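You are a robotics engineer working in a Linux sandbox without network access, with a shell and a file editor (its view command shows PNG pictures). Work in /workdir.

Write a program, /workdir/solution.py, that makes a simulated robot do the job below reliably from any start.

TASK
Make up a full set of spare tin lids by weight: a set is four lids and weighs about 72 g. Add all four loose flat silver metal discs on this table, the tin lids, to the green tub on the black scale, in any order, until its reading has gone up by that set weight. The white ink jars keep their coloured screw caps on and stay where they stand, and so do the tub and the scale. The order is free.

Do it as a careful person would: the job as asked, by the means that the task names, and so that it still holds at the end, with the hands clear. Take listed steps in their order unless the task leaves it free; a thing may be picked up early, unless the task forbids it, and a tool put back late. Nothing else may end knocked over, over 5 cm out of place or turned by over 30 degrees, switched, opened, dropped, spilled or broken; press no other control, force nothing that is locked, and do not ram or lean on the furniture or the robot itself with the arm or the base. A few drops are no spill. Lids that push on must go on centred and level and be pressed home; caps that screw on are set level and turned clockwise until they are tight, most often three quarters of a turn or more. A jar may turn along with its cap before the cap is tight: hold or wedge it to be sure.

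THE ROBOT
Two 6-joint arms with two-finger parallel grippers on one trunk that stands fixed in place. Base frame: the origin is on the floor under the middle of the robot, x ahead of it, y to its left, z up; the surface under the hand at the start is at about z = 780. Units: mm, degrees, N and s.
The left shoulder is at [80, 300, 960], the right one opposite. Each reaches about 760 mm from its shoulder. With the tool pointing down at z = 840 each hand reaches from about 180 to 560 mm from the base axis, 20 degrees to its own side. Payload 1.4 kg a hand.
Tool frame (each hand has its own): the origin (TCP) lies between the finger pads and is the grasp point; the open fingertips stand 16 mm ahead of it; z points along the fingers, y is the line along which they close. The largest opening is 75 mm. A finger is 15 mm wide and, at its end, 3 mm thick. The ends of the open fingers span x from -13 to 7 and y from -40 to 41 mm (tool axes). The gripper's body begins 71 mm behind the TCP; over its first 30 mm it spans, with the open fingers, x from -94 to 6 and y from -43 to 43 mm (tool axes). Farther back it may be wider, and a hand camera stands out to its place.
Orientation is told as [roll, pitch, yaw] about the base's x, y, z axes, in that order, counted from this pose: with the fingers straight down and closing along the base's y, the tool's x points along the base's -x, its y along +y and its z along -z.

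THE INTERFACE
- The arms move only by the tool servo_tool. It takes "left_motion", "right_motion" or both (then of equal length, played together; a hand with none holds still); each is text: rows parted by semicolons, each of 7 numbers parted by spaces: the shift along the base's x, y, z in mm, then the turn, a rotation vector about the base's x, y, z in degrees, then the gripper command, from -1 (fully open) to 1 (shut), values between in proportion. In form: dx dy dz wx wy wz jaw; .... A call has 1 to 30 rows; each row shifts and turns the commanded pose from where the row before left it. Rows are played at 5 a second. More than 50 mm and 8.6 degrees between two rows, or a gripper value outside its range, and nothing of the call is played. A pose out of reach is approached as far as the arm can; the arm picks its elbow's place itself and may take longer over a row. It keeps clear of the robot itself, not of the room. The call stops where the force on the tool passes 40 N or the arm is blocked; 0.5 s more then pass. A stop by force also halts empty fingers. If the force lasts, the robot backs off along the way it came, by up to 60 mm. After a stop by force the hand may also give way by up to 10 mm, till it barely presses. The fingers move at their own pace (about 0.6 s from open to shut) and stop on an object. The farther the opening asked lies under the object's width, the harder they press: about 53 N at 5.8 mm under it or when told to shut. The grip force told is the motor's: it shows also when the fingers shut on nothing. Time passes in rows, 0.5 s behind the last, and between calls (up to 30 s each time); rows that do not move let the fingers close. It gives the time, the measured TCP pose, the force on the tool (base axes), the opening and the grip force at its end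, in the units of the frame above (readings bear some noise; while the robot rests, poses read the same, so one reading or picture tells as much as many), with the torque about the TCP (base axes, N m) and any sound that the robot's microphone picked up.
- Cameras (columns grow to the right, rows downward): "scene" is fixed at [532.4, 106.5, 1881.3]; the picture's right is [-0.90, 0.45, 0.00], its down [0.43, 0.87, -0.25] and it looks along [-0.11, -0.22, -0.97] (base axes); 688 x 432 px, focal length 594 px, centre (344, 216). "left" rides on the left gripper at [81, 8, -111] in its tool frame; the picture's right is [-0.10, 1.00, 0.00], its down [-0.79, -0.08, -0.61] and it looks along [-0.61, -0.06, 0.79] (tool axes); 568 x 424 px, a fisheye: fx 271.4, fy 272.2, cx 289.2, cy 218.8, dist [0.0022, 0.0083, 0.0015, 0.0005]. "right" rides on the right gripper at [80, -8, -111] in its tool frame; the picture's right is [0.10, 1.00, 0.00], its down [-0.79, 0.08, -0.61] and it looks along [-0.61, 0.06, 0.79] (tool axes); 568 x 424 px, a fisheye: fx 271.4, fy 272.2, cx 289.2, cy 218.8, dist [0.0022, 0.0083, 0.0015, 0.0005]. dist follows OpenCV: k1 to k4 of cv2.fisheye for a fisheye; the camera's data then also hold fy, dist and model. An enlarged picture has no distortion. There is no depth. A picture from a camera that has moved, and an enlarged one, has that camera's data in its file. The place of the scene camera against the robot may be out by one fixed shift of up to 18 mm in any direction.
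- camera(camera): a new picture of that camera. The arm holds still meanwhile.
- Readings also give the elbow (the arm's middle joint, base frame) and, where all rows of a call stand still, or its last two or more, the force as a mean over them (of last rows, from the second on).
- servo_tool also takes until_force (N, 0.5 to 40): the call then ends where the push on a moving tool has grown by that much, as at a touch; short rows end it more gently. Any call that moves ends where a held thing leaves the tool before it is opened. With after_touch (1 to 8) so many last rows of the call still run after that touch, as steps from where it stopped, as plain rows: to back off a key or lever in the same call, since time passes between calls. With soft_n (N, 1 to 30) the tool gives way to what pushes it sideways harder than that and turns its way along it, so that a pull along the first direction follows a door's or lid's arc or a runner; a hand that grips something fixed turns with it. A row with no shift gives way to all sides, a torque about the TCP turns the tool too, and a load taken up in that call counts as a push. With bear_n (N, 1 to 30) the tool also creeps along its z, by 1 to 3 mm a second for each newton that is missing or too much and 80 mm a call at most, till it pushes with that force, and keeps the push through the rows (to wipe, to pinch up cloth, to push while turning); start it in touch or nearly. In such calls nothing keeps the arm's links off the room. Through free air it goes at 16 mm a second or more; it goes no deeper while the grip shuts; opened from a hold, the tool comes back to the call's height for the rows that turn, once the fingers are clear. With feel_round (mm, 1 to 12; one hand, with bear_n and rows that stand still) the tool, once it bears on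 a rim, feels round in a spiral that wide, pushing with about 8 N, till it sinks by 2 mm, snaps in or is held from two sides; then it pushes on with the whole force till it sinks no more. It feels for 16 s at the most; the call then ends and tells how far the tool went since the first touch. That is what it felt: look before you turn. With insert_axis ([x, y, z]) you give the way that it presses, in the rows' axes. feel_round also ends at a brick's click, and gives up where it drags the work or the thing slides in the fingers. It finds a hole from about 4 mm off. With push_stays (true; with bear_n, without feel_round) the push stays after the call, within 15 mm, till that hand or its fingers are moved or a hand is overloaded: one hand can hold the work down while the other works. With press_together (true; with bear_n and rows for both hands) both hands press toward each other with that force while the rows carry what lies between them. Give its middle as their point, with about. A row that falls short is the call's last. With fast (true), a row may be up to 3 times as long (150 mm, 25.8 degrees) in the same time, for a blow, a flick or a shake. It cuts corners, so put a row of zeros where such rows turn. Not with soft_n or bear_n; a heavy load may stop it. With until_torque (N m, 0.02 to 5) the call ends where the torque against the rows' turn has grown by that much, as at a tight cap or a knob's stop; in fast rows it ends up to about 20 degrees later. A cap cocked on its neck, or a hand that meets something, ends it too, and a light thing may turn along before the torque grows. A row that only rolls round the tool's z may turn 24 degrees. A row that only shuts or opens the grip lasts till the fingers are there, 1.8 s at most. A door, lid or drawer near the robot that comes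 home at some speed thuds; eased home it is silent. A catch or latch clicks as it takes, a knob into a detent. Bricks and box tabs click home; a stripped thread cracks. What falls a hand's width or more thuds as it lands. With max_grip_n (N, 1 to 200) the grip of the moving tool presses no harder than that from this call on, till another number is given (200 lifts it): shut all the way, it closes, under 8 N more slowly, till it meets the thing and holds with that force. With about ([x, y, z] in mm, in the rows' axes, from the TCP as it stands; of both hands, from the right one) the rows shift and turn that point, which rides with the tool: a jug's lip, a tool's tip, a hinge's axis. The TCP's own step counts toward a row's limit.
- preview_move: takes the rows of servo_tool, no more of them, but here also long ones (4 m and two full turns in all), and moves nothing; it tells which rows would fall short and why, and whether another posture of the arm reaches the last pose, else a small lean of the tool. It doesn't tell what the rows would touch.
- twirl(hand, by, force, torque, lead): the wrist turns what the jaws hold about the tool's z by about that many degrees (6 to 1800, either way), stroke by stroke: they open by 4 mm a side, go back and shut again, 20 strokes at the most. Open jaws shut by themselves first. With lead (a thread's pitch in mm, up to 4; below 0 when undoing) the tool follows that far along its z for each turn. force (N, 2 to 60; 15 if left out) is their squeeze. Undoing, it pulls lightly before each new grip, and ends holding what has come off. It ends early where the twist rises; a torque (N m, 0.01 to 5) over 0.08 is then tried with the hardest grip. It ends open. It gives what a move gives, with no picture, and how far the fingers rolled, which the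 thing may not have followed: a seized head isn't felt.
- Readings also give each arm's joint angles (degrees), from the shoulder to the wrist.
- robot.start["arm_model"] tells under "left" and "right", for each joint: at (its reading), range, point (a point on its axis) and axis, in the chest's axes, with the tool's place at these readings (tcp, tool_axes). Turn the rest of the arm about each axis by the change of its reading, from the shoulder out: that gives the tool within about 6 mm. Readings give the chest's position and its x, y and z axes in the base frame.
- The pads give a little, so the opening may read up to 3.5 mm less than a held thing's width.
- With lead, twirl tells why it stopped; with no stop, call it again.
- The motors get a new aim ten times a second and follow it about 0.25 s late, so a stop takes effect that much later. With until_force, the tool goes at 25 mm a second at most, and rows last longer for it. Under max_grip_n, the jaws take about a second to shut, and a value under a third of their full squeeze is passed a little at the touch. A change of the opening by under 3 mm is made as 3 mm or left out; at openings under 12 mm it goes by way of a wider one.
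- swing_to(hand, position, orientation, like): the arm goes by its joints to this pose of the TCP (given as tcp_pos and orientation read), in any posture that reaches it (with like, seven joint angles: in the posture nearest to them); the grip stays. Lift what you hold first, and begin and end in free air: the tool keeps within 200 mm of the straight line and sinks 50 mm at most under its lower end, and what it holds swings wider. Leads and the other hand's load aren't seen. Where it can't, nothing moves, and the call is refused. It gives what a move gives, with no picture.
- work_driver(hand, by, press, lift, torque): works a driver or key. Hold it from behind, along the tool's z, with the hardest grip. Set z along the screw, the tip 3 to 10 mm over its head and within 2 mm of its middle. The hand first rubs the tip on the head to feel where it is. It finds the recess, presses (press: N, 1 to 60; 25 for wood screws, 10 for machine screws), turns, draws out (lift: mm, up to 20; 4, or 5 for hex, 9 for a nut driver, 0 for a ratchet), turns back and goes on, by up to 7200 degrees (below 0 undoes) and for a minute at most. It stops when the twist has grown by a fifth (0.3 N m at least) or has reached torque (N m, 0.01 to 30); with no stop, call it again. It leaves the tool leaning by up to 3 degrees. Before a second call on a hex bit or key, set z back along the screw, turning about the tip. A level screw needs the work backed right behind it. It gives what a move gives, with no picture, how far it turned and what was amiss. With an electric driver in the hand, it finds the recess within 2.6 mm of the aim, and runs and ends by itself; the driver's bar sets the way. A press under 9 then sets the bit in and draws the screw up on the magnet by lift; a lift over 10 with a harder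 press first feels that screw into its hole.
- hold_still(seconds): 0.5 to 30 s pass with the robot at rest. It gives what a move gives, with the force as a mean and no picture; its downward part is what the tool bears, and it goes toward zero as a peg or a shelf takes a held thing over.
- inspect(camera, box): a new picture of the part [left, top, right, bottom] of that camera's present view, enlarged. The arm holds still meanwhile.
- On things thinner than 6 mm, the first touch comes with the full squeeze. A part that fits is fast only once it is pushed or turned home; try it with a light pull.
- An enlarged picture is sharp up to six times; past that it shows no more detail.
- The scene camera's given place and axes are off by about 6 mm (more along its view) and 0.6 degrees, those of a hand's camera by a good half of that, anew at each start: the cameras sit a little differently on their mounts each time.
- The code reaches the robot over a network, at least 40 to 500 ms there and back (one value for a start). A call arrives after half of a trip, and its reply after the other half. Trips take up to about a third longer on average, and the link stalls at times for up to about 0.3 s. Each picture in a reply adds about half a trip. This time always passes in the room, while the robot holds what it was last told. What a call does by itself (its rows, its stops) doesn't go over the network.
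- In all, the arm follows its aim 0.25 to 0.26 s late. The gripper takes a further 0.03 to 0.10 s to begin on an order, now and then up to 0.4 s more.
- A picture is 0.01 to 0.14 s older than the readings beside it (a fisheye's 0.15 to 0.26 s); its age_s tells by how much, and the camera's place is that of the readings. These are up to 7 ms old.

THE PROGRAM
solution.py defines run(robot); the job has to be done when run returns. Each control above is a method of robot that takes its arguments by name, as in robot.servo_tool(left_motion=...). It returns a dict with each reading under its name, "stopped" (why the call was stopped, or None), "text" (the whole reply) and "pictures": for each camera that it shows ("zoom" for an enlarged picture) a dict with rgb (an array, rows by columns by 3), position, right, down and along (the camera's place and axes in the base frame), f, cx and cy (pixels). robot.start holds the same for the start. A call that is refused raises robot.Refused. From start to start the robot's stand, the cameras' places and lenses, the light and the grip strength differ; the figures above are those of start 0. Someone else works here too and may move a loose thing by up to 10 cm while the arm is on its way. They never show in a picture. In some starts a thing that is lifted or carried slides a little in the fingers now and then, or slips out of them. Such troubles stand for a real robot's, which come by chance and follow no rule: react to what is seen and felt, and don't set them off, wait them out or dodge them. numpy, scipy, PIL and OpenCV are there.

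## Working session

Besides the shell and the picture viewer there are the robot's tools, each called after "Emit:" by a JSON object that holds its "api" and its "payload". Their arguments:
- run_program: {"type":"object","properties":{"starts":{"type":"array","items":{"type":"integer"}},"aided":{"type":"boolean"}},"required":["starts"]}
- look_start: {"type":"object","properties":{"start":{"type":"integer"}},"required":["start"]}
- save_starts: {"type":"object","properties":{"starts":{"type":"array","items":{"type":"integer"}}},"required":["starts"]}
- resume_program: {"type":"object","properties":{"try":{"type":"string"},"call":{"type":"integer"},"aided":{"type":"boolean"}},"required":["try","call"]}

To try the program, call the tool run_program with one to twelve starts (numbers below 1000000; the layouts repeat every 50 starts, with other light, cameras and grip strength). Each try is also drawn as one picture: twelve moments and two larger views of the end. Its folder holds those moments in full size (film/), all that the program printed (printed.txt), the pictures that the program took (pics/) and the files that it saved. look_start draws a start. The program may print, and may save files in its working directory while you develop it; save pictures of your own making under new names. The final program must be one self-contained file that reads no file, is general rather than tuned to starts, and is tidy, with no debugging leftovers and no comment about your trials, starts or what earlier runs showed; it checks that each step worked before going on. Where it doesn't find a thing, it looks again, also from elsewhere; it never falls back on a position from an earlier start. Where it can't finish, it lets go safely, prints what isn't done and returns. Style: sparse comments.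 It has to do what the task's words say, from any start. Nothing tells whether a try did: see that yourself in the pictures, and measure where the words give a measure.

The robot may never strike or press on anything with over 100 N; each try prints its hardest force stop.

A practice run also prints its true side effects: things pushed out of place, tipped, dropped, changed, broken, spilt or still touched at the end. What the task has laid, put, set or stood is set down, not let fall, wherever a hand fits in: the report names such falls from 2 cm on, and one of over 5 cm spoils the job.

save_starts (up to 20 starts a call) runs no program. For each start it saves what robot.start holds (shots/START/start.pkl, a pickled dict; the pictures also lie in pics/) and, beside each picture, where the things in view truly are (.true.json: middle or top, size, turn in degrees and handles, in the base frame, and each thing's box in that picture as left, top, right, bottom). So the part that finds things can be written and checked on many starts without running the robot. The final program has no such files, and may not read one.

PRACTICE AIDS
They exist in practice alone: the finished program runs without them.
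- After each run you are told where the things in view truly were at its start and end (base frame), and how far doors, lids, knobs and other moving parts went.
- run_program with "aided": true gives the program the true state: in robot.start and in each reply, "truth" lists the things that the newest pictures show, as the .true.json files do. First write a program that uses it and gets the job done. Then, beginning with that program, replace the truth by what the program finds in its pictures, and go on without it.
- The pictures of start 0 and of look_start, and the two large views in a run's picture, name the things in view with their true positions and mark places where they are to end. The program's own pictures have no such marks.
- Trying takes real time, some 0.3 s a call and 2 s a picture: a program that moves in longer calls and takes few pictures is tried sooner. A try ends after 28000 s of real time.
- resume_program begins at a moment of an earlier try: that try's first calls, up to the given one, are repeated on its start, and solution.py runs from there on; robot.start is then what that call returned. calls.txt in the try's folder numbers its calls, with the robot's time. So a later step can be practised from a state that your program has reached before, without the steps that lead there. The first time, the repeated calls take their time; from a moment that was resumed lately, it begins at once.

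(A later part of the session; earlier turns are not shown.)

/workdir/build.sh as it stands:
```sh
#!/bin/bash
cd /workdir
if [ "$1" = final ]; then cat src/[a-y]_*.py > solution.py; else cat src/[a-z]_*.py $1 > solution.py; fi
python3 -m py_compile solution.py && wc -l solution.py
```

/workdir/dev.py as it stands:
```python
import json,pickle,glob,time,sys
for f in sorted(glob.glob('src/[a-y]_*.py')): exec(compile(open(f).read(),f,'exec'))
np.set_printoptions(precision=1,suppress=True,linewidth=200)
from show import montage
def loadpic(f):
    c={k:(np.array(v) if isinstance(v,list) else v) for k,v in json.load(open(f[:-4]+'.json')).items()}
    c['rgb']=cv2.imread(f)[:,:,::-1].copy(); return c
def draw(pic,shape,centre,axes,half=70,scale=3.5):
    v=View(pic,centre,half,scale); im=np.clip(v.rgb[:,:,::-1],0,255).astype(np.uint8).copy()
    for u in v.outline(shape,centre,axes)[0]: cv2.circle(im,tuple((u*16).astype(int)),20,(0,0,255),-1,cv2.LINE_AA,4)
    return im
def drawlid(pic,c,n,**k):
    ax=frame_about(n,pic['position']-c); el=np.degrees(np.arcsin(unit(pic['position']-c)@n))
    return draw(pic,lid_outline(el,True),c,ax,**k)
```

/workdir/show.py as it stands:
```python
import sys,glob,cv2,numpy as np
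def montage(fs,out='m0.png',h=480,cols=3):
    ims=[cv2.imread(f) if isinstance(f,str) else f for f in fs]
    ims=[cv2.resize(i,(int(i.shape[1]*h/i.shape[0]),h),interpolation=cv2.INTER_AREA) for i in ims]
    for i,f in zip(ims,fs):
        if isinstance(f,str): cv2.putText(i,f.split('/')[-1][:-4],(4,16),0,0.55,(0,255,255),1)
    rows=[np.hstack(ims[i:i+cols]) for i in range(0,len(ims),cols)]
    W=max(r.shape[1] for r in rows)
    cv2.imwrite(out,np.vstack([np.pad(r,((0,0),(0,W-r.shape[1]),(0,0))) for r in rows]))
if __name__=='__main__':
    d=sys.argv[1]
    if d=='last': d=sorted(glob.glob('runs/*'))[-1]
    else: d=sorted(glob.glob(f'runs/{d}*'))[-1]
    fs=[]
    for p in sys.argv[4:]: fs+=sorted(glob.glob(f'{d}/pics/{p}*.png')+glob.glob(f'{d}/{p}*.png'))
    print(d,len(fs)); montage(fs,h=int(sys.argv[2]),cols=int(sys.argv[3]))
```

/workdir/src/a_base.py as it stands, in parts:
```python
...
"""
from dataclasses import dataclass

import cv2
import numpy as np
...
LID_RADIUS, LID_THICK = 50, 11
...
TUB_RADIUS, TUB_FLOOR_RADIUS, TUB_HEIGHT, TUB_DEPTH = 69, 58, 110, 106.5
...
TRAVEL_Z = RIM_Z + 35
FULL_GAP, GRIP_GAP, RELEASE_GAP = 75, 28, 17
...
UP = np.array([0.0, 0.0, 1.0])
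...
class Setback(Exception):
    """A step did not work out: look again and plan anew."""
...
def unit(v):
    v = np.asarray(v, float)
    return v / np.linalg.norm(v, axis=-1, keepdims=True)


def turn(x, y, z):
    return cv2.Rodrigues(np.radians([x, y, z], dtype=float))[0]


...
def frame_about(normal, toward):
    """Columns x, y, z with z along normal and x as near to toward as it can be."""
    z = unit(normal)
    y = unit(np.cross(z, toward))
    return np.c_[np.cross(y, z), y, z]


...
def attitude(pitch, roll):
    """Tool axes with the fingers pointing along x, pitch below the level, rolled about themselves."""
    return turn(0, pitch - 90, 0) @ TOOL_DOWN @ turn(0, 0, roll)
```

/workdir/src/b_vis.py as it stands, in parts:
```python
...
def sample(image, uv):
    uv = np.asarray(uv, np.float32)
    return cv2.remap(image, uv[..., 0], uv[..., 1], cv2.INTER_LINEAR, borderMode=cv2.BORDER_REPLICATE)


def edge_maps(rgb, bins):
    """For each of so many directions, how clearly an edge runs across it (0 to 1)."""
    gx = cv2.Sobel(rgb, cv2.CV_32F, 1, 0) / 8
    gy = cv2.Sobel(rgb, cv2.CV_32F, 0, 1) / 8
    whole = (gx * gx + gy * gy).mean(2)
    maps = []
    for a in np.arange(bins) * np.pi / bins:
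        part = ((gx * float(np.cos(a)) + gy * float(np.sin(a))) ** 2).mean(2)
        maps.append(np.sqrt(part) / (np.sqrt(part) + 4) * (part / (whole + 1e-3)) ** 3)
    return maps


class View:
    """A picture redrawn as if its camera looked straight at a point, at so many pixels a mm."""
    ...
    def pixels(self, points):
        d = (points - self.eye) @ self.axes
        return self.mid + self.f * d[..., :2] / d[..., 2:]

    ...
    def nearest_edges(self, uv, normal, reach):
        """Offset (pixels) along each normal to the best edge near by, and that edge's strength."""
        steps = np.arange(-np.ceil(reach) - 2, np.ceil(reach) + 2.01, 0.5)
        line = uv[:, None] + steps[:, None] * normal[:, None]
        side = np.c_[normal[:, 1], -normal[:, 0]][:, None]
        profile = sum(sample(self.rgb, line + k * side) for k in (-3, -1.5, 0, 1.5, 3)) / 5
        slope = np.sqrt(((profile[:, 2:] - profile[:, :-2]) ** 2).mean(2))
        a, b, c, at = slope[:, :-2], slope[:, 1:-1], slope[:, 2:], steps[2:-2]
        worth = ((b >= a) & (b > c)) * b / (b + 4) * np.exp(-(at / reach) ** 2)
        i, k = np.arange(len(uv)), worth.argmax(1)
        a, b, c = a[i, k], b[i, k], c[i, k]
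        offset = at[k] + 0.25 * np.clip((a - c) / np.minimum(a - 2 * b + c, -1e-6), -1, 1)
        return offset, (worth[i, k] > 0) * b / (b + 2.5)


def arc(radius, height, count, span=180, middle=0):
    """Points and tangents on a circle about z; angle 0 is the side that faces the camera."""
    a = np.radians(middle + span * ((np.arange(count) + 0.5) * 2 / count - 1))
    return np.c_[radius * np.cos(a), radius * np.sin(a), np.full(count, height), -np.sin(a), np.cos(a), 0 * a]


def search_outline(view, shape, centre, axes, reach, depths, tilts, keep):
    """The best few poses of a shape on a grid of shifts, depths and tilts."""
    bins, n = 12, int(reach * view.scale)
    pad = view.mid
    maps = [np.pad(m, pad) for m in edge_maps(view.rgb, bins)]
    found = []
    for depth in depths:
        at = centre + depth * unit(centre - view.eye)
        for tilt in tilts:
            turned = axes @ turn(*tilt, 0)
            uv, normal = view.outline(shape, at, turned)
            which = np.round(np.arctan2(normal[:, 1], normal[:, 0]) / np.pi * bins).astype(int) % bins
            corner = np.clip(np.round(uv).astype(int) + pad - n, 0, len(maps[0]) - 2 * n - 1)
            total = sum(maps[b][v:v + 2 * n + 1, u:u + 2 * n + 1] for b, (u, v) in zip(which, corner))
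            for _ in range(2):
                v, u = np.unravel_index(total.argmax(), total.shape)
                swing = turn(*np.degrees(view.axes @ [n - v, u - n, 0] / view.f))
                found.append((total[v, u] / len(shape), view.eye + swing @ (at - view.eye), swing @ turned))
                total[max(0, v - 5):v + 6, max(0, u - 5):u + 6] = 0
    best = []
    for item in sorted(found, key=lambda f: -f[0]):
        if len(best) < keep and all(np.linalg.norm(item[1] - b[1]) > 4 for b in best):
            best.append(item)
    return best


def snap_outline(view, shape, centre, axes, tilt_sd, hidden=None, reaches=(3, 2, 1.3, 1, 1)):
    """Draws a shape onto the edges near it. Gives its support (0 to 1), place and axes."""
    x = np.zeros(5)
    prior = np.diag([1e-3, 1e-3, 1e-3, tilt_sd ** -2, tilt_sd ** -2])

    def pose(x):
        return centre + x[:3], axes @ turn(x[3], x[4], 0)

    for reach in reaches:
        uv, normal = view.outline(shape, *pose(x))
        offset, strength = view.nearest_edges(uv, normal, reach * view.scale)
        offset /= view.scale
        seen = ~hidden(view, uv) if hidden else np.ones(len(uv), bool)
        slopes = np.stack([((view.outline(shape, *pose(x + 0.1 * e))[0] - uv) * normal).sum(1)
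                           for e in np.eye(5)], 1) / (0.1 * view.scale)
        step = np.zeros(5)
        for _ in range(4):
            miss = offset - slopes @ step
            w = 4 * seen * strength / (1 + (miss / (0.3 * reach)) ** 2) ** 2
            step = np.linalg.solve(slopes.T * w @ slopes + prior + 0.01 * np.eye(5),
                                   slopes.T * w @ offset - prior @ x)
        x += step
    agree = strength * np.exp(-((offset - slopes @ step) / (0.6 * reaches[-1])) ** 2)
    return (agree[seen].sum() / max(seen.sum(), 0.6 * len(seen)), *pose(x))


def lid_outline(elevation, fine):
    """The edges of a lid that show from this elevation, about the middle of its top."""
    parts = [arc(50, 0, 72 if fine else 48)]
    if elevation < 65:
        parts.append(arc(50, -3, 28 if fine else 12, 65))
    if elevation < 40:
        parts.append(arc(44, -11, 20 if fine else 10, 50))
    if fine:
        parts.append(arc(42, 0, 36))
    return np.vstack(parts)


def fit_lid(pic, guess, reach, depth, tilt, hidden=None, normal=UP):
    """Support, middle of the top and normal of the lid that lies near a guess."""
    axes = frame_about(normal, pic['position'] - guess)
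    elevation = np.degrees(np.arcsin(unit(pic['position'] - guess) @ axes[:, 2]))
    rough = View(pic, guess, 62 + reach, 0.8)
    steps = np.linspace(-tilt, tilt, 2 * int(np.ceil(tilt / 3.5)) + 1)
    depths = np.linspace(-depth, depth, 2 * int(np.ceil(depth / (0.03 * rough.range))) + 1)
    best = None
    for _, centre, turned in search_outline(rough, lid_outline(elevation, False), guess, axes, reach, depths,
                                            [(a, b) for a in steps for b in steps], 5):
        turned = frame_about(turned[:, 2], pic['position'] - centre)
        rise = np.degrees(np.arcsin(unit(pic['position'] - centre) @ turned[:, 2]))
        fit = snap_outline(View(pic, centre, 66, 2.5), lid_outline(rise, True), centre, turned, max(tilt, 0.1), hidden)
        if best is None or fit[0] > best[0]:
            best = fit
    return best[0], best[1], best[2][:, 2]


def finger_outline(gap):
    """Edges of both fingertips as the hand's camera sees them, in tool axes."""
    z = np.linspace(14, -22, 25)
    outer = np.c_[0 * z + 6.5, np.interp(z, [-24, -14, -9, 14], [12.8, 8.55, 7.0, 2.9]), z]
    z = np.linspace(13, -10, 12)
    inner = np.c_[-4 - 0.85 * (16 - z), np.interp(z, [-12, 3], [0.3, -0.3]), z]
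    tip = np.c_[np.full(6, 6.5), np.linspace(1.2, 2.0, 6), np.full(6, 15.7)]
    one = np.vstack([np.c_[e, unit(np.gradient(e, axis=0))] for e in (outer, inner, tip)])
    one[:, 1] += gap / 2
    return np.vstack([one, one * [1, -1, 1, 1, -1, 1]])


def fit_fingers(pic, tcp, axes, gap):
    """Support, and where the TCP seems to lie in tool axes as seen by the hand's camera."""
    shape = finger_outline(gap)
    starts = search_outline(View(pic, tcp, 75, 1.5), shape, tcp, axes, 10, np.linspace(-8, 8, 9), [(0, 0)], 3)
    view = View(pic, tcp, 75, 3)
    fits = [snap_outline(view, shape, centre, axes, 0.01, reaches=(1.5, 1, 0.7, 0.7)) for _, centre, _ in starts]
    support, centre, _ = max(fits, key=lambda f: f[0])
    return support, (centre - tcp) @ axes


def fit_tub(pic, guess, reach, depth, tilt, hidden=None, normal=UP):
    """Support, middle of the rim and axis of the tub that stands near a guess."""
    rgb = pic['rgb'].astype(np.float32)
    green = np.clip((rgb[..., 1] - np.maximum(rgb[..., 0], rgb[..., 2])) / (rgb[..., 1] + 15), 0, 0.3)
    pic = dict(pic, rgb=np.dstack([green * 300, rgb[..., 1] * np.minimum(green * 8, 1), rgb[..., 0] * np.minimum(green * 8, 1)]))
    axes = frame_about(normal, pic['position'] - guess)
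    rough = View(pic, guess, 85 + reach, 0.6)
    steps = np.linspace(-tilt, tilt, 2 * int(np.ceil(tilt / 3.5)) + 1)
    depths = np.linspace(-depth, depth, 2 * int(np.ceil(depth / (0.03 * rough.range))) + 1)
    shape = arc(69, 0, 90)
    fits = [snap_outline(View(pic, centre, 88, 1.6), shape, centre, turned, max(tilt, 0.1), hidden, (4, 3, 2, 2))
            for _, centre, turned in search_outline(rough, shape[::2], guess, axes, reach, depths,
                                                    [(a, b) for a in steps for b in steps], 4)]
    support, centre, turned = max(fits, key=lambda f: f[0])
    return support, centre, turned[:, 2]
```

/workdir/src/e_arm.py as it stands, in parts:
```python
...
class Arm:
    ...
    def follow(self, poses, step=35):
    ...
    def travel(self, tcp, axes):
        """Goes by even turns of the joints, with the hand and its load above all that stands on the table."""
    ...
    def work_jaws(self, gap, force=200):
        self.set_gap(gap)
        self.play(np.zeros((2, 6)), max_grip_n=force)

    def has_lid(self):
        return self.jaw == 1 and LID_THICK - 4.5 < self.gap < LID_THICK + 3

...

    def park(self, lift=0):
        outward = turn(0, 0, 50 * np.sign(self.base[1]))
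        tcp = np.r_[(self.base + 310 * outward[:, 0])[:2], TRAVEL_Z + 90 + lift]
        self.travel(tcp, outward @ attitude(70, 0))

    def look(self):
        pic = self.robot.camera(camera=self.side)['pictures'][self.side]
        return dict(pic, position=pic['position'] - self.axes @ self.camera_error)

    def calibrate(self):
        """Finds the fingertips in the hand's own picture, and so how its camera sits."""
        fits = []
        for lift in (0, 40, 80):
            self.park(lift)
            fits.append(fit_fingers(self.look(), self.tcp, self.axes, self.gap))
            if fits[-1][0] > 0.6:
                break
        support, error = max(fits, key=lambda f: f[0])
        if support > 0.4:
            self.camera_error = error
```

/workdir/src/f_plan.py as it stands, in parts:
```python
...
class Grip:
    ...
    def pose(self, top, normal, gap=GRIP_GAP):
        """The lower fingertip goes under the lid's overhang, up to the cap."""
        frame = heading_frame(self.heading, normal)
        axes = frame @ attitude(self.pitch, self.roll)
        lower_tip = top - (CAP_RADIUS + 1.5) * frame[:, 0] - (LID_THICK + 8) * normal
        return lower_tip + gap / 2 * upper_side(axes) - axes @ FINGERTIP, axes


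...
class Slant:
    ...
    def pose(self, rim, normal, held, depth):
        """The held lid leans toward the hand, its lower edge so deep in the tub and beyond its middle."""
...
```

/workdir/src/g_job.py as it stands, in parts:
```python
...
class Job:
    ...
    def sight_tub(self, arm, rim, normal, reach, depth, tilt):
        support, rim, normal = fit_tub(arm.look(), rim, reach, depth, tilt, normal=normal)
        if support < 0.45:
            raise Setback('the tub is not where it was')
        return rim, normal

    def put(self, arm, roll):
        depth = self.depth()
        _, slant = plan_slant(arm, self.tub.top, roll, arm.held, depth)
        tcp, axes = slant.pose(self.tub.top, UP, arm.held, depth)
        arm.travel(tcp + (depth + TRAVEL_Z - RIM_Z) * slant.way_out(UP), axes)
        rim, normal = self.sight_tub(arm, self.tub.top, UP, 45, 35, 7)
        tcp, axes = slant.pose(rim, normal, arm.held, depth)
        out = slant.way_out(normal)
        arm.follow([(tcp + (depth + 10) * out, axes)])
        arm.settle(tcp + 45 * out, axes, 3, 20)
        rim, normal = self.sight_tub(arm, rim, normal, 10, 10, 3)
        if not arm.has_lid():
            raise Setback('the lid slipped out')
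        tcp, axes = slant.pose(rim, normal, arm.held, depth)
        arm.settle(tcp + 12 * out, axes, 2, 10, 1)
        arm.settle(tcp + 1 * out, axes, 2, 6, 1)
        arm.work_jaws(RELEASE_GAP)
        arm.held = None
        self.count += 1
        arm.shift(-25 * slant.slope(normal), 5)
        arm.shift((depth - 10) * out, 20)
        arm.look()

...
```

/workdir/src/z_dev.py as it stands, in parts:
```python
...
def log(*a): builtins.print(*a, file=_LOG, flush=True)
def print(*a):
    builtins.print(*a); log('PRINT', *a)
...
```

View /workdir/m0.png

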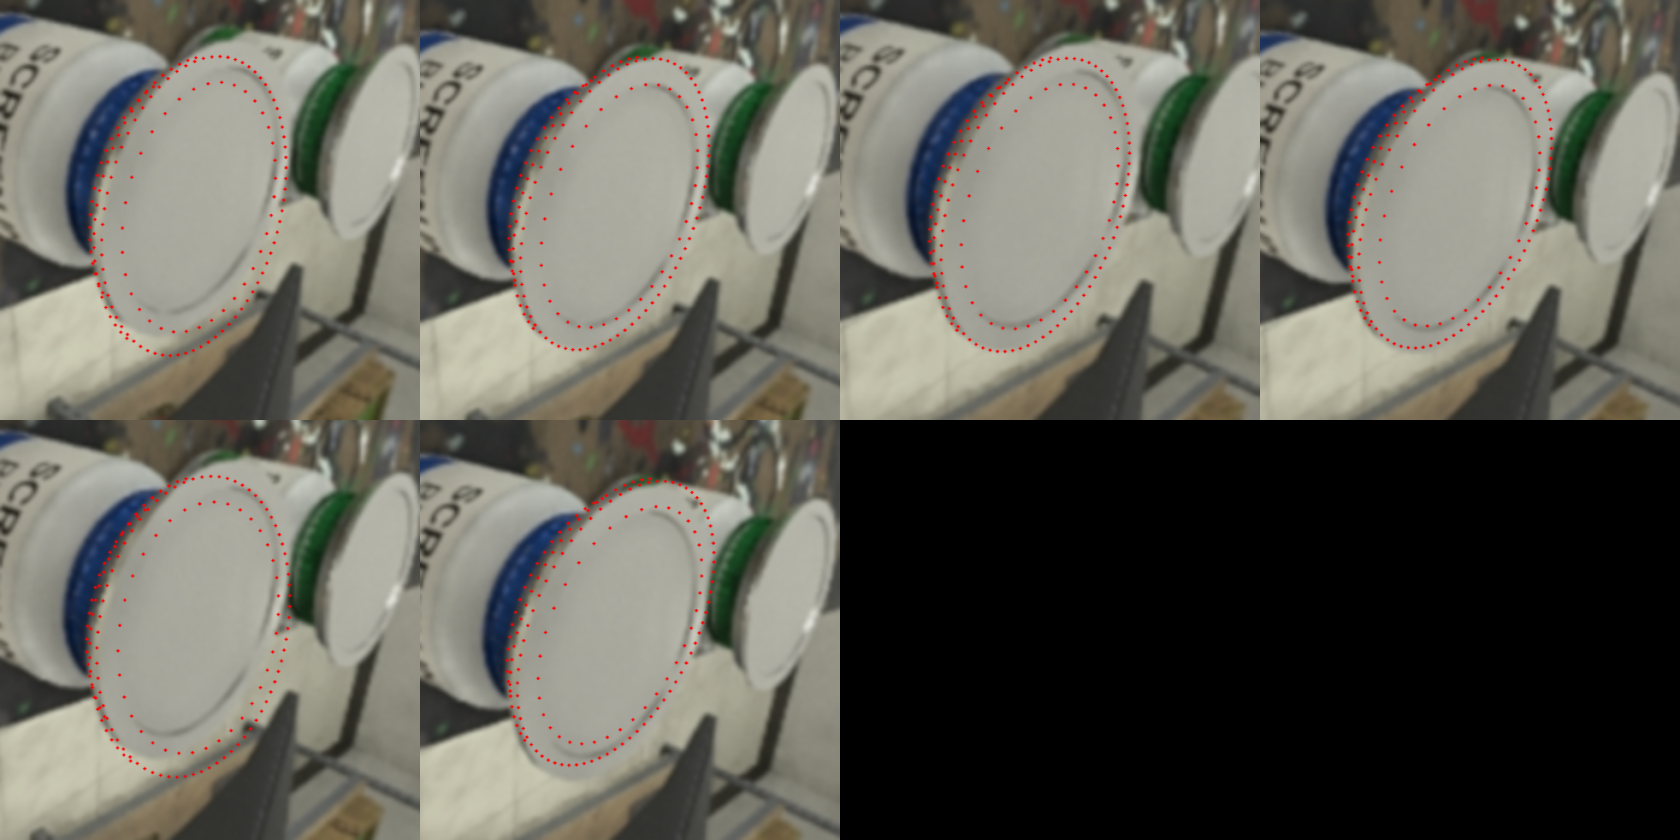

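```bash
cd /workdir && python3 - <<'EOF'
p='/workdir/src/b_vis.py'; s=open(p).read()
s=s.replace('''def edge_maps(rgb, bins):''','''def edge_maps(rgb, bins, faint=4):''').replace("np.sqrt(part) / (np.sqrt(part) + 4)","np.sqrt(part) / (np.sqrt(part) + faint)")
s=s.replace("edge_maps(view.rgb, bins)]","edge_maps(view.rgb, bins, 1.5)]")
old=s[s.index("                found.append((total[v, u]"):s.index("def snap_outline")]
new='''                found.append((total[v, u], view.eye + swing @ (at - view.eye), swing @ turned, uv + [u, v]))
                total[max(0, v - 5):v + 6, max(0, u - 5):u + 6] = 0
    best = []
    for item in sorted(found, key=lambda f: -f[0]):
        if len(best) < keep and all(np.abs(item[3] - b[3]).max() > 3 * view.scale for b in best):
            best.append(item)
    return [item[1:3] for item in best]


'''
s=s.replace(old,new)
s=s.replace("for _, centre, turned in search_outline","for centre, turned in search_outline").replace("for _, centre, _ in starts","for centre, _ in starts")
s=s.replace("worth = ((b >= a) & (b > c)) * b / (b + 4)","worth = ((b >= a) & (b > c)) * b / (b + 2)").replace("(worth[i, k] > 0) * b / (b + 2.5)","(worth[i, k] > 0) * b / (b + 1.2)")
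old=s[s.index("def lid_outline"):s.index("def finger_outline")]
new='''def lid_outline(elevation, count):
    """The edges of a lid that show from this elevation, about the middle of its top."""
    parts = [arc(LID_RADIUS, 0, count), arc(LID_RADIUS - 8, 0, count // 3, 100, 180)]
    if elevation < 65:
        parts.append(arc(LID_RADIUS, -3, count // 3, 65))
    if elevation < 40:
        parts.append(arc(LID_RADIUS - 6, -LID_THICK, count // 4, 50))
    return np.vstack(parts)


def evenness(view, centre, axes):
    """The share of a lid's face whose shade runs on smoothly from that of its middle."""
    inner = np.vstack([arc(r, 0, 24)[:, :3] for r in (12, 24, 35)])
    points = np.vstack([inner, arc(LID_RADIUS - 3.5, 0, 72)[:, :3]])
    rgb = sample(view.rgb, view.pixels(centre + points @ axes.T)[None])[0]
    terms = points + UP
    miss = rgb - terms @ np.linalg.lstsq(terms[:len(inner)], rgb[:len(inner)], rcond=None)[0]
    return float(np.mean(np.exp(-(np.abs(miss).max(1) / (5 + 0.08 * rgb.mean())) ** 2)))


def fit_lid(pic, guess, reach, depth, tilt, hidden=None, normal=UP):
    """Support, middle of the top and normal of the lid that lies near a guess."""
    def facing(centre, normal):
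        axes = frame_about(normal, pic['position'] - centre)
        return axes, np.degrees(np.arcsin(unit(pic['position'] - centre) @ axes[:, 2]))

    rough = View(pic, guess, 62 + reach, 0.8)
    axes, elevation = facing(guess, normal)
    fits = []
    for centre, turned in search_outline(rough, lid_outline(elevation, 48), guess, axes, reach, depth, tilt, 10):
        turned, elevation = facing(centre, turned[:, 2])
        view = View(pic, centre, 66, 2.5)
        support, centre, turned = snap_outline(view, lid_outline(elevation, 72), centre, turned, tilt, hidden)
        fits.append((support * (0.4 + 0.6 * evenness(view, centre, turned)), centre, turned[:, 2]))
    return max(fits, key=lambda f: f[0])


'''
s=s.replace(old,new)
s=s.replace('''def search_outline(view, shape, centre, axes, reach, depths, tilts, keep):
    """The best few poses of a shape on a grid of shifts, depths and tilts."""
''','''def spread(half, step):
    return np.linspace(-half, half, 2 * int(np.ceil(half / step)) + 1)


def search_outline(view, shape, centre, axes, reach, depth, tilt, keep):
    """The best few poses of a shape on a grid of shifts, depths and tilts."""
''')
s=s.replace('''    for depth in depths:
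        at = centre + depth * unit(centre - view.eye)
        for tilt in tilts:
            turned = axes @ turn(*tilt, 0)
''','''    for farther in spread(depth, 0.025 * view.range):
        at = centre + farther * unit(centre - view.eye)
        for lean in product(spread(tilt, 3.5), repeat=2):
            turned = axes @ turn(*lean, 0)
''')
s=s.replace("10, np.linspace(-8, 8, 9), [(0, 0)], 3)","10, 9, 0, 5)").replace("snap_outline(view, shape, centre, axes, 0.01, reaches","snap_outline(view, shape, centre, axes, 0, reaches")
s=s.replace("    prior = np.diag([1e-3, 1e-3, 1e-3, tilt_sd ** -2, tilt_sd ** -2])","    prior = np.diag([1e-3] * 3 + [(tilt_sd + 0.01) ** -2] * 2)")
old=s[s.index("    steps = np.linspace(-tilt, tilt, 2 * int(np.ceil(tilt / 3.5)) + 1)"):s.index("    support, centre, turned = max(fits")]
new='''    shape = arc(TUB_RADIUS, 0, 90)
    fits = [snap_outline(View(pic, centre, 88, 1.6), shape, centre, turned, tilt, hidden, (4, 3, 2, 2))
            for centre, turned in search_outline(rough, shape[::2], guess, axes, reach, depth, tilt, 4)]
'''
s=s.replace(old,new)
open(p,'w').write(s)
p='/workdir/src/a_base.py'; s=open(p).read()
s=s.replace("from dataclasses import dataclass\n","from dataclasses import dataclass\nfrom itertools import product\n")
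open(p,'w').write(s)
p='/workdir/dev.py'; s=open(p).read()
s=s.replace("lid_outline(el,True)","lid_outline(el,72)")
s+='''
import re
def looks(pattern,what):
    out=[]
    for d in sorted(glob.glob('runs/'+pattern)):
        fs=[f for f in sorted(glob.glob(d+'/pics/*.png')) if not f.split('/')[-1].startswith('000_')]
        k=None
        for l in open(d+'/log.txt'):
            m=re.search(r' pic (\\d+)',l)
            if m: k=int(m.group(1))-1
            if what+' ->' in l:
                out.append((fs[k],[float(x) for x in re.findall(r'-?\\d+\\.?\\d*(?:e[-+]?\\d+)?',l.split('->')[1])]))
    return out
'''
open(p,'w').write(s)
EOF
cat > t11.py <<'EOF'
from dev import *
L=looks(sys.argv[1],'fit_lid'); rng=np.random.default_rng(0); ims=[]; S=[]; t0=time.time()
for f,v in L:
    pic=loadpic(f); c0=np.array(v[1:4]); n0=unit(np.r_[np.radians(v[4:6]),1])
    s,c,n=fit_lid(pic,c0+rng.uniform(-20,20,3),45,35,7)
    s2,c2,n2=fit_lid(pic,c0,10,10,3,normal=n0)
    S.append(s)
    if s<0.5 or np.linalg.norm(c-c2)>2:
        print(f,v[0],round(s,2),round(s2,2),c-c2,np.degrees(n[:2]),np.degrees(n2[:2])); ims.append(drawlid(pic,c,n))
print(len(L),np.percentile(S,[0,5,25,50,100])*100,(time.time()-t0)/len(L))
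if ims: montage(ims[:15],h=330,cols=5)
EOF
python3 t11.py '014*'
```

```text
runs/014_start10/pics/013_right.png 0.29 0.6 0.39 [-13.5   8.7  12.1] [-2.  -3.3] [-2.7 -0.3]
runs/014_start10/pics/027_right.png 0.34 0.62 0.42 [-8.2  4.8  7.5] [-1.9 -3.3] [-2.1 -0.6]
runs/014_start10/pics/034_right.png 0.32 0.42 0.39 [-9.3 -2.   5.6] [-2.8 -2.4] [-5.2 -3.9]
runs/014_start10/pics/041_right.png 0.32 0.64 0.4 [-13.4   0.3  10.3] [-1.9 -3.3] [-3.3 -6.1]
runs/014_start10/pics/048_right.png 0.32 0.38 0.59 [13.8 -1.  -9.4] [-5.4 -4.3] [-1.9 -3.3]
runs/014_start10/pics/055_right.png 0.38 0.64 0.51 [-2.5  0.8  0.3] [-2.  -3.3] [-0.7 -3.7]
runs/014_start12/pics/022_right.png 0.68 0.26 0.66 [ 20.7 -28.7 -17.1] [13.1  3.9] [-0.8 -4.1]
runs/014_start12/pics/064_left.png 0.54 0.35 0.51 [ 24.9 -21.1  38.7] [0.1 0.2] [-0.5  1.5]
runs/014_start12/pics/104_right.png 0.64 0.24 0.7 [ 41.6 -49.5 -35.4] [17.8  5. ] [-2.4 -0.9]
runs/014_start12/pics/136_left.png 0.59 0.45 0.62 [-2.6  1.7  1.3] [-2.2 -0.9] [-1.7 -0.2]
runs/014_start13/pics/057_right.png 0.65 0.29 0.65 [ 34.  -30.7 -20.1] [16.3 10.3] [2. 1.]
runs/014_start13/pics/130_left.png 0.66 0.66 0.77 [ 2.4 -0.8 -0.5] [ 4.  -0.2] [2.7 0.2]
runs/014_start14/pics/053_right.png 0.68 0.26 0.62 [19.4 -0.4 -8.3] [-2.1  5.7] [3.1 5.4]
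runs/014_start30/pics/097_right.png 0.61 0.34 0.64 [ 24.1 -73.6 -16.9] [14.9  2.5] [-1.7  1.9]
runs/014_start35/pics/013_right.png 0.56 0.53 0.61 [ 2.2  0.9 -0.3] [ 1.  -1.9] [-0.2 -2.5]
runs/014_start35/pics/057_left.png 0.7 0.55 0.74 [ 4.2 -3.1 -1.8] [5.7 2.4] [6.2 2.3]
runs/014_start7/pics/060_left.png 0.65 0.43 0.54 [-0.3 -2.4 -2. ] [ 0.5 -3.1] [-0.4 -2.2]
runs/014_start8/pics/017_right.png 0.64 0.49 0.49 [ 0.1  0.  -0. ] [-2.2  1.7] [-2.2  1.7]
runs/014_start8/pics/055_right.png 0.67 0.56 0.7 [ 2.9  2.2 -1. ] [-2.9 -0.1] [-3.1  0.4]
runs/014_start9/pics/109_right.png 0.65 0.58 0.65 [ 2.7 -0.8 -1.4] [2.2 0.5] [ 1.7 -0.4]
117 [23.8 37.2 60.3 67.3 78.2] 0.4632846229096763
```

View /workdir/m0.png

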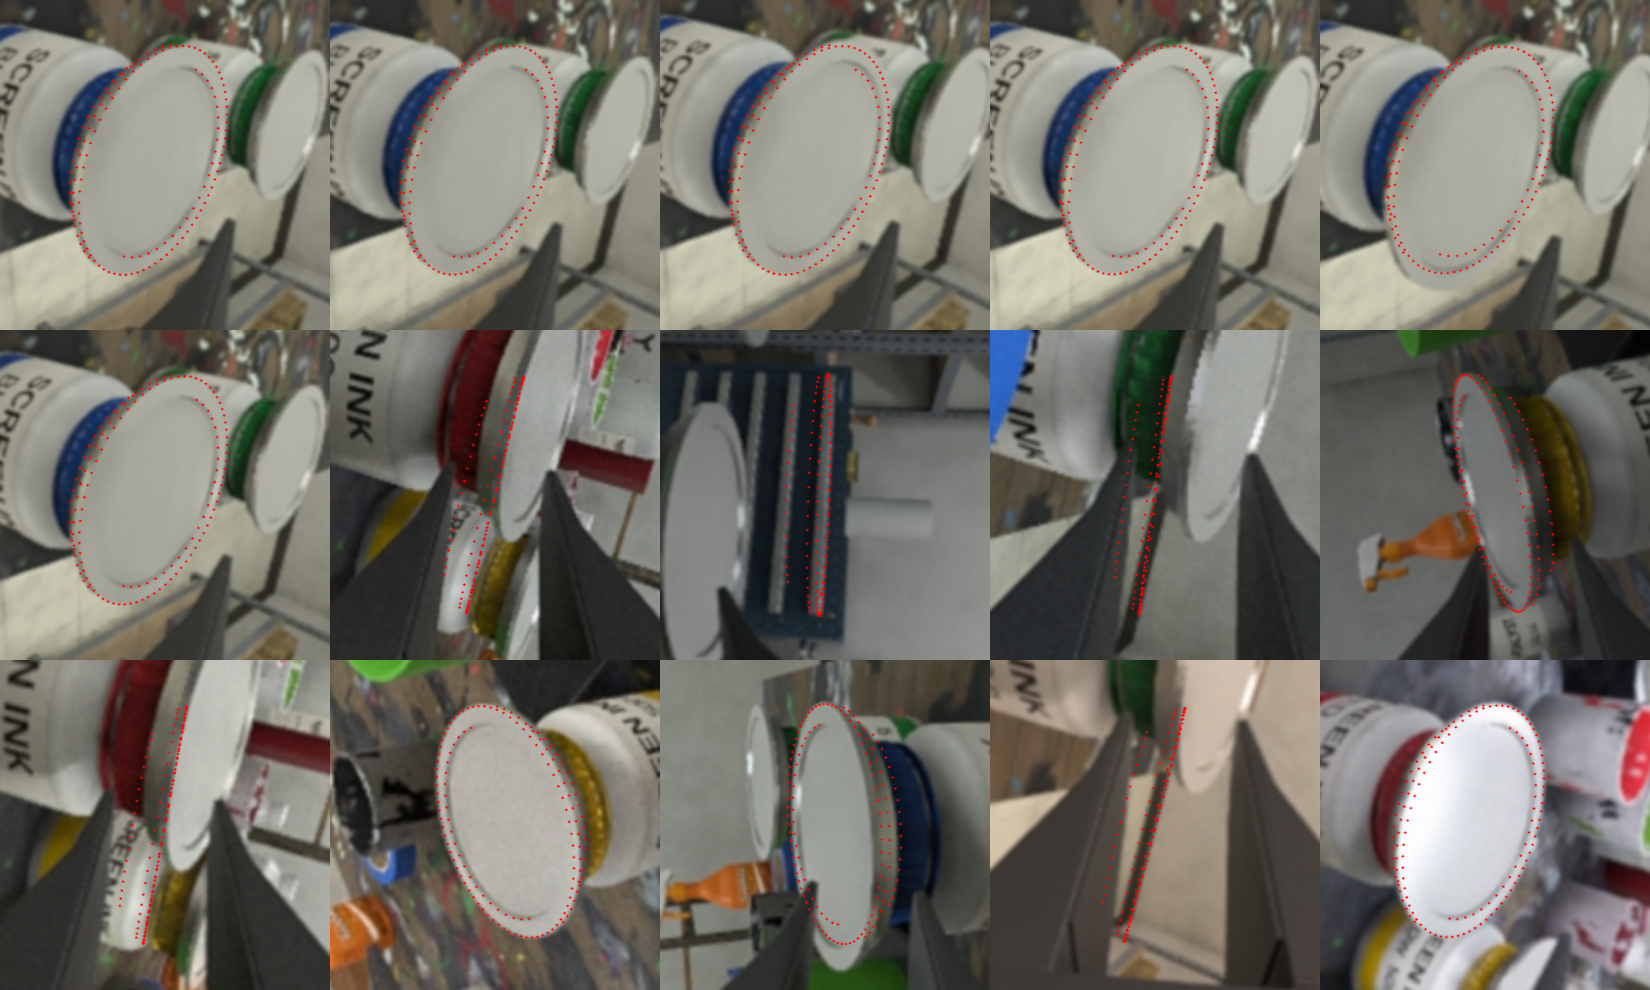

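```bash
cd /workdir && python3 - <<'EOF'
p='/workdir/src/b_vis.py'; s=open(p).read()
old=s[s.index("    rough = View(pic, guess, 62 + reach, 0.8)"):s.index("def finger_outline")]
new='''    best = (0, guess, normal)
    for scale, bounds in ((0.8, (reach, depth, tilt, 8)), (1.5, (7, 10, 2, 6))):
        rough = View(pic, best[1], 62 + bounds[0], scale)
        axes, elevation = facing(*best[1:])
        for centre, turned in search_outline(rough, lid_outline(elevation, 48), best[1], axes, *bounds):
            turned, elevation = facing(centre, turned[:, 2])
            view = View(pic, centre, 66, 2.5)
            support, centre, turned = snap_outline(view, lid_outline(elevation, 72), centre, turned, 3, hidden,
                                                   np.array([2.4, 1.6, 1.2, 1, 1]) if scale < 1 else (1.3, 1, 1))
            support *= 0.4 + 0.6 * evenness(view, centre, turned)
            if support > best[0]:
                best = (support, centre, turned[:, 2])
    return best


'''
s=s.replace(old,new)
s=s.replace("> 3 * view.scale for b in best","> 2.5 for b in best")
open(p,'w').write(s)
EOF
cat > t11.py <<'EOF'
from dev import *
L=looks(sys.argv[1],'fit_lid'); rng=np.random.default_rng(0); ims=[]; S=[]; t0=time.time()
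for f,v in L:
    pic=loadpic(f); c0=np.array(v[1:4]); n0=unit(np.r_[np.radians(v[4:6]),1])
    hi=pic['position'][2]-c0[2]>100
    s,c,n=fit_lid(pic,c0+rng.uniform(-20,20,3),45,35,7) if hi else fit_lid(pic,c0+rng.uniform(-6,6,3),14,14,3,normal=unit(n0+rng.normal(0,0.02,3)))
    s2,c2,n2=fit_lid(pic,c0,10,10,3,normal=n0)
    S.append(s)
    if s<0.5 or np.linalg.norm(c-c2)>1.5:
        print(f,v[0],round(s,2),round(s2,2),c-c2,np.degrees(n[:2]),np.degrees(n2[:2])); ims.append(drawlid(pic,c,n))
print(len(L),np.percentile(S,[0,5,25,50,100])*100,(time.time()-t0)/len(L))
if ims: montage(ims[:15],h=330,cols=5)
EOF
python3 t11.py '014*'
```

```text
runs/014_start10/pics/013_right.png 0.29 0.62 0.49 [-2.5  0.2  1.4] [-2.  -3.3] [-2.3 -2.8]
runs/014_start10/pics/041_right.png 0.32 0.64 0.44 [-4.6  1.5  4.7] [-1.9 -3.3] [-1.4 -3.6]
runs/014_start10/pics/048_right.png 0.32 0.49 0.49 [-0.  0.  0.] [-2.9 -4.2] [-2.9 -4.2]
runs/014_start8/pics/017_right.png 0.64 0.5 0.49 [-0. -0.  0.] [-2.2  1.7] [-2.2  1.7]
117 [49.4 55.5 62.1 68.1 78.7] 0.4481251708462707
```

```bash
cd /workdir && cat >> dev.py <<'EOF'
def pics_after(pattern,marker,before=False):
    out=[]
    for d in sorted(glob.glob('runs/'+pattern)):
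        fs=[f for f in sorted(glob.glob(d+'/pics/*.png')) if not f.split('/')[-1].startswith('000_')]
        k=None; want=False
        for l in open(d+'/log.txt'):
            m=re.search(r' pic (\d+)',l)
            if m:
                k=int(m.group(1))-1
                if want: out.append(fs[k]); want=False
            if marker in l:
                if before: out.append(fs[k])
                else: want=True
    return out
EOF
python3 - <<'EOF'
import os; os.chdir('/workdir')
from dev import *
a=pics_after('014*','>> put',True); b=pics_after('014*','>> put'); c=pics_after('014*','>> clear',True)
montage([a[1],b[1],c[1],a[8],b[8],c[14],a[15],b[15],c[22]],h=400,cols=3)
EOF
```

```text
(no output)
```

View /workdir/m0.png

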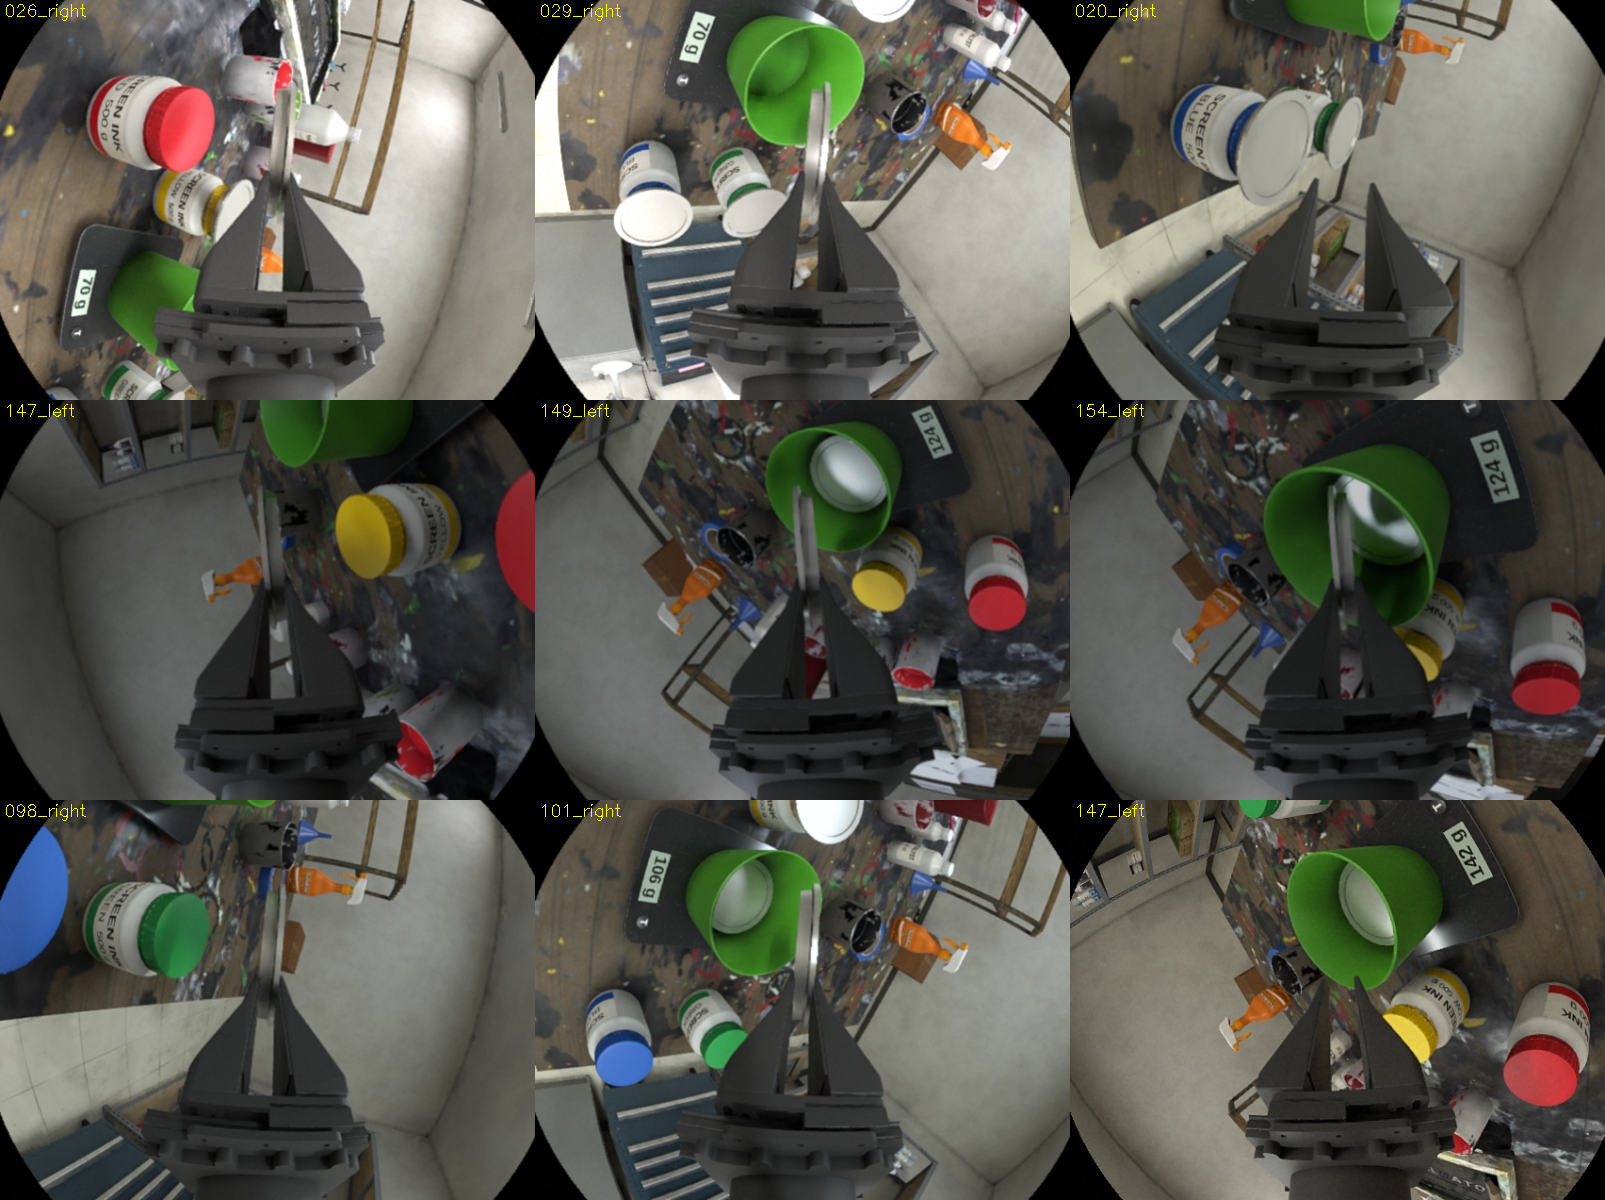

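```bash
cd /workdir && cat >> dev.py <<'EOF'
def tool_of(pic,side):
    sg=1 if side=='left' else -1
    C=np.array([[-0.10*sg,1,0],[-0.79,-0.08*sg,-0.61],[-0.61,-0.06*sg,0.79]]).T
    C=Rotation.from_matrix(C).as_matrix()
    W=np.c_[pic['right'],pic['down'],pic['along']]
    A=W@C.T
    return pic['position']-A@[80.5,8*sg,-111],A
EOF
python3 - <<'EOF'
import os; os.chdir('/workdir')
from dev import *
a=pics_after('014*','>> put'); ims=[]
for f in a[:36]:
    pic=loadpic(f); side='left' if 'left' in f else 'right'; p,A=tool_of(pic,side)
    im=pic['rgb'][60:260,255:335,::-1].copy(); im=cv2.resize(im,None,fx=2,fy=2,interpolation=cv2.INTER_CUBIC); cv2.putText(im,f.split('start')[1].split('/')[0]+side[0],(2,14),0,0.5,(0,255,255)); ims.append(im)
montage(ims,h=400,cols=12)
EOF
```

```text
(no output)
```

View /workdir/m0.png

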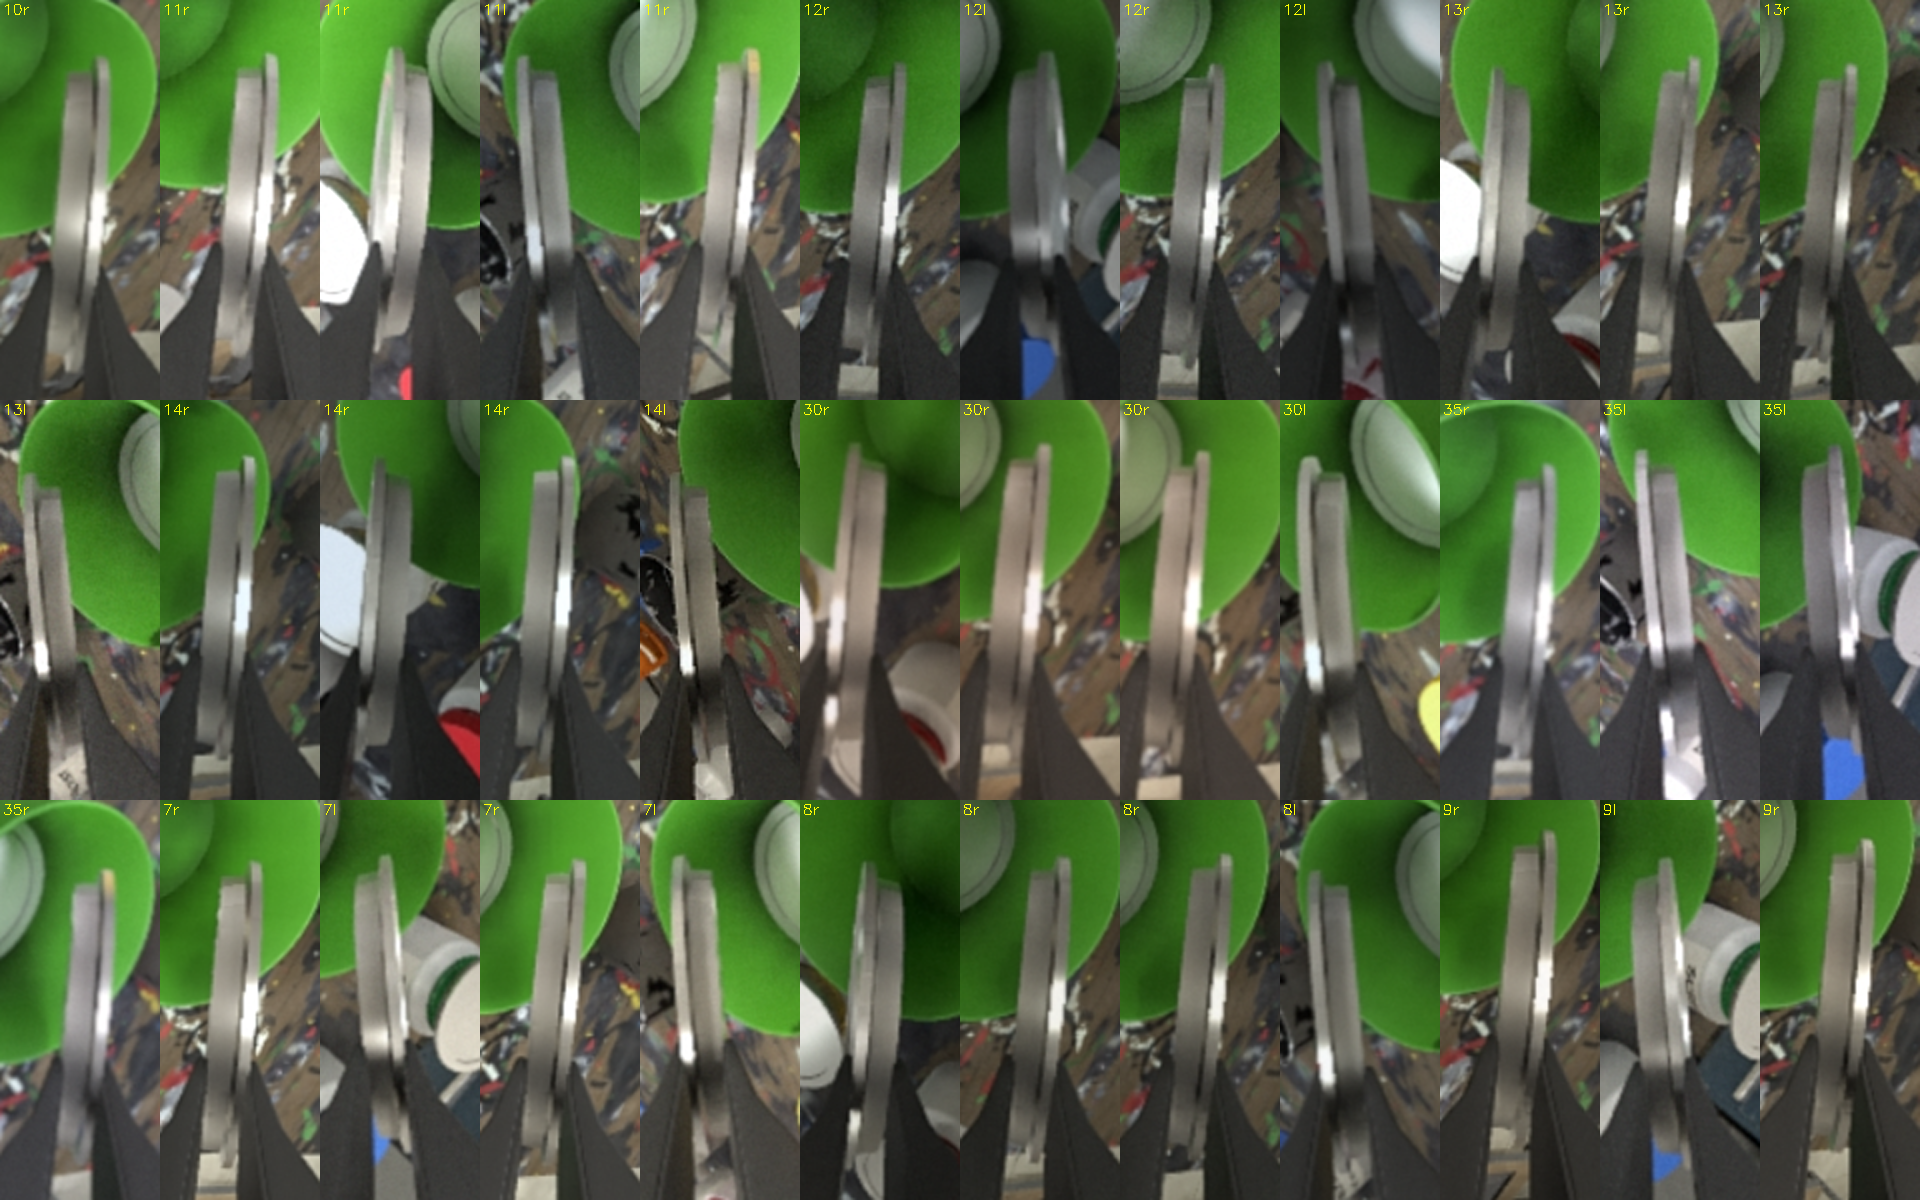

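```bash
cd /workdir && python3 - <<'EOF'
p='/workdir/src/g_job.py'; s=open(p).read()
old=s[s.index("        arm.follow([(tcp + (depth + 10) * out, axes)])"):s.index("        arm.work_jaws(RELEASE_GAP)\n        arm.held = None\n        self.count")]
new='''        for height in (depth + 5, 50):
            arm.follow([(tcp + height * out, axes)], 20)
        rim, normal = self.sight_tub(arm, rim, normal, 10, 10, 3)
        if not arm.has_lid():
            raise Setback('the lid slipped out')
        tcp, axes = slant.pose(rim, normal, arm.held, depth)
        for height in (30, 15, 4, 3):
            if (arm.tcp - tcp) @ normal > height + 2:
                arm.follow([(tcp + height * out, axes)], 6)
        log('    let go', arm.tcp - tcp)
'''
s=s.replace(old,new)
open(p,'w').write(s)
p='/workdir/src/e_arm.py'; s=open(p).read()
old=s[s.index("    def park("):s.index("    def look(")]
new='''    def park(self, pitch=45, roll=0):
        outward = turn(0, 0, 50 * np.sign(self.base[1]))
        tcp = np.r_[(self.base + 350 * outward[:, 0])[:2], TRAVEL_Z + 110]
        self.travel(tcp, outward @ attitude(pitch, roll))

'''
s=s.replace(old,new)
s=s.replace('''        for lift in (0, 40, 80):
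            self.park(lift)''','''        for pitch, roll in ((25, 0), (45, 0), (25, 60), (25, -60), (70, 0)):
            self.park(pitch, roll)''').replace("fits[-1][0] > 0.6:","fits[-1][0] > 0.95:")
open(p,'w').write(s)
EOF
./build.sh
```

```text
844 solution.py
```

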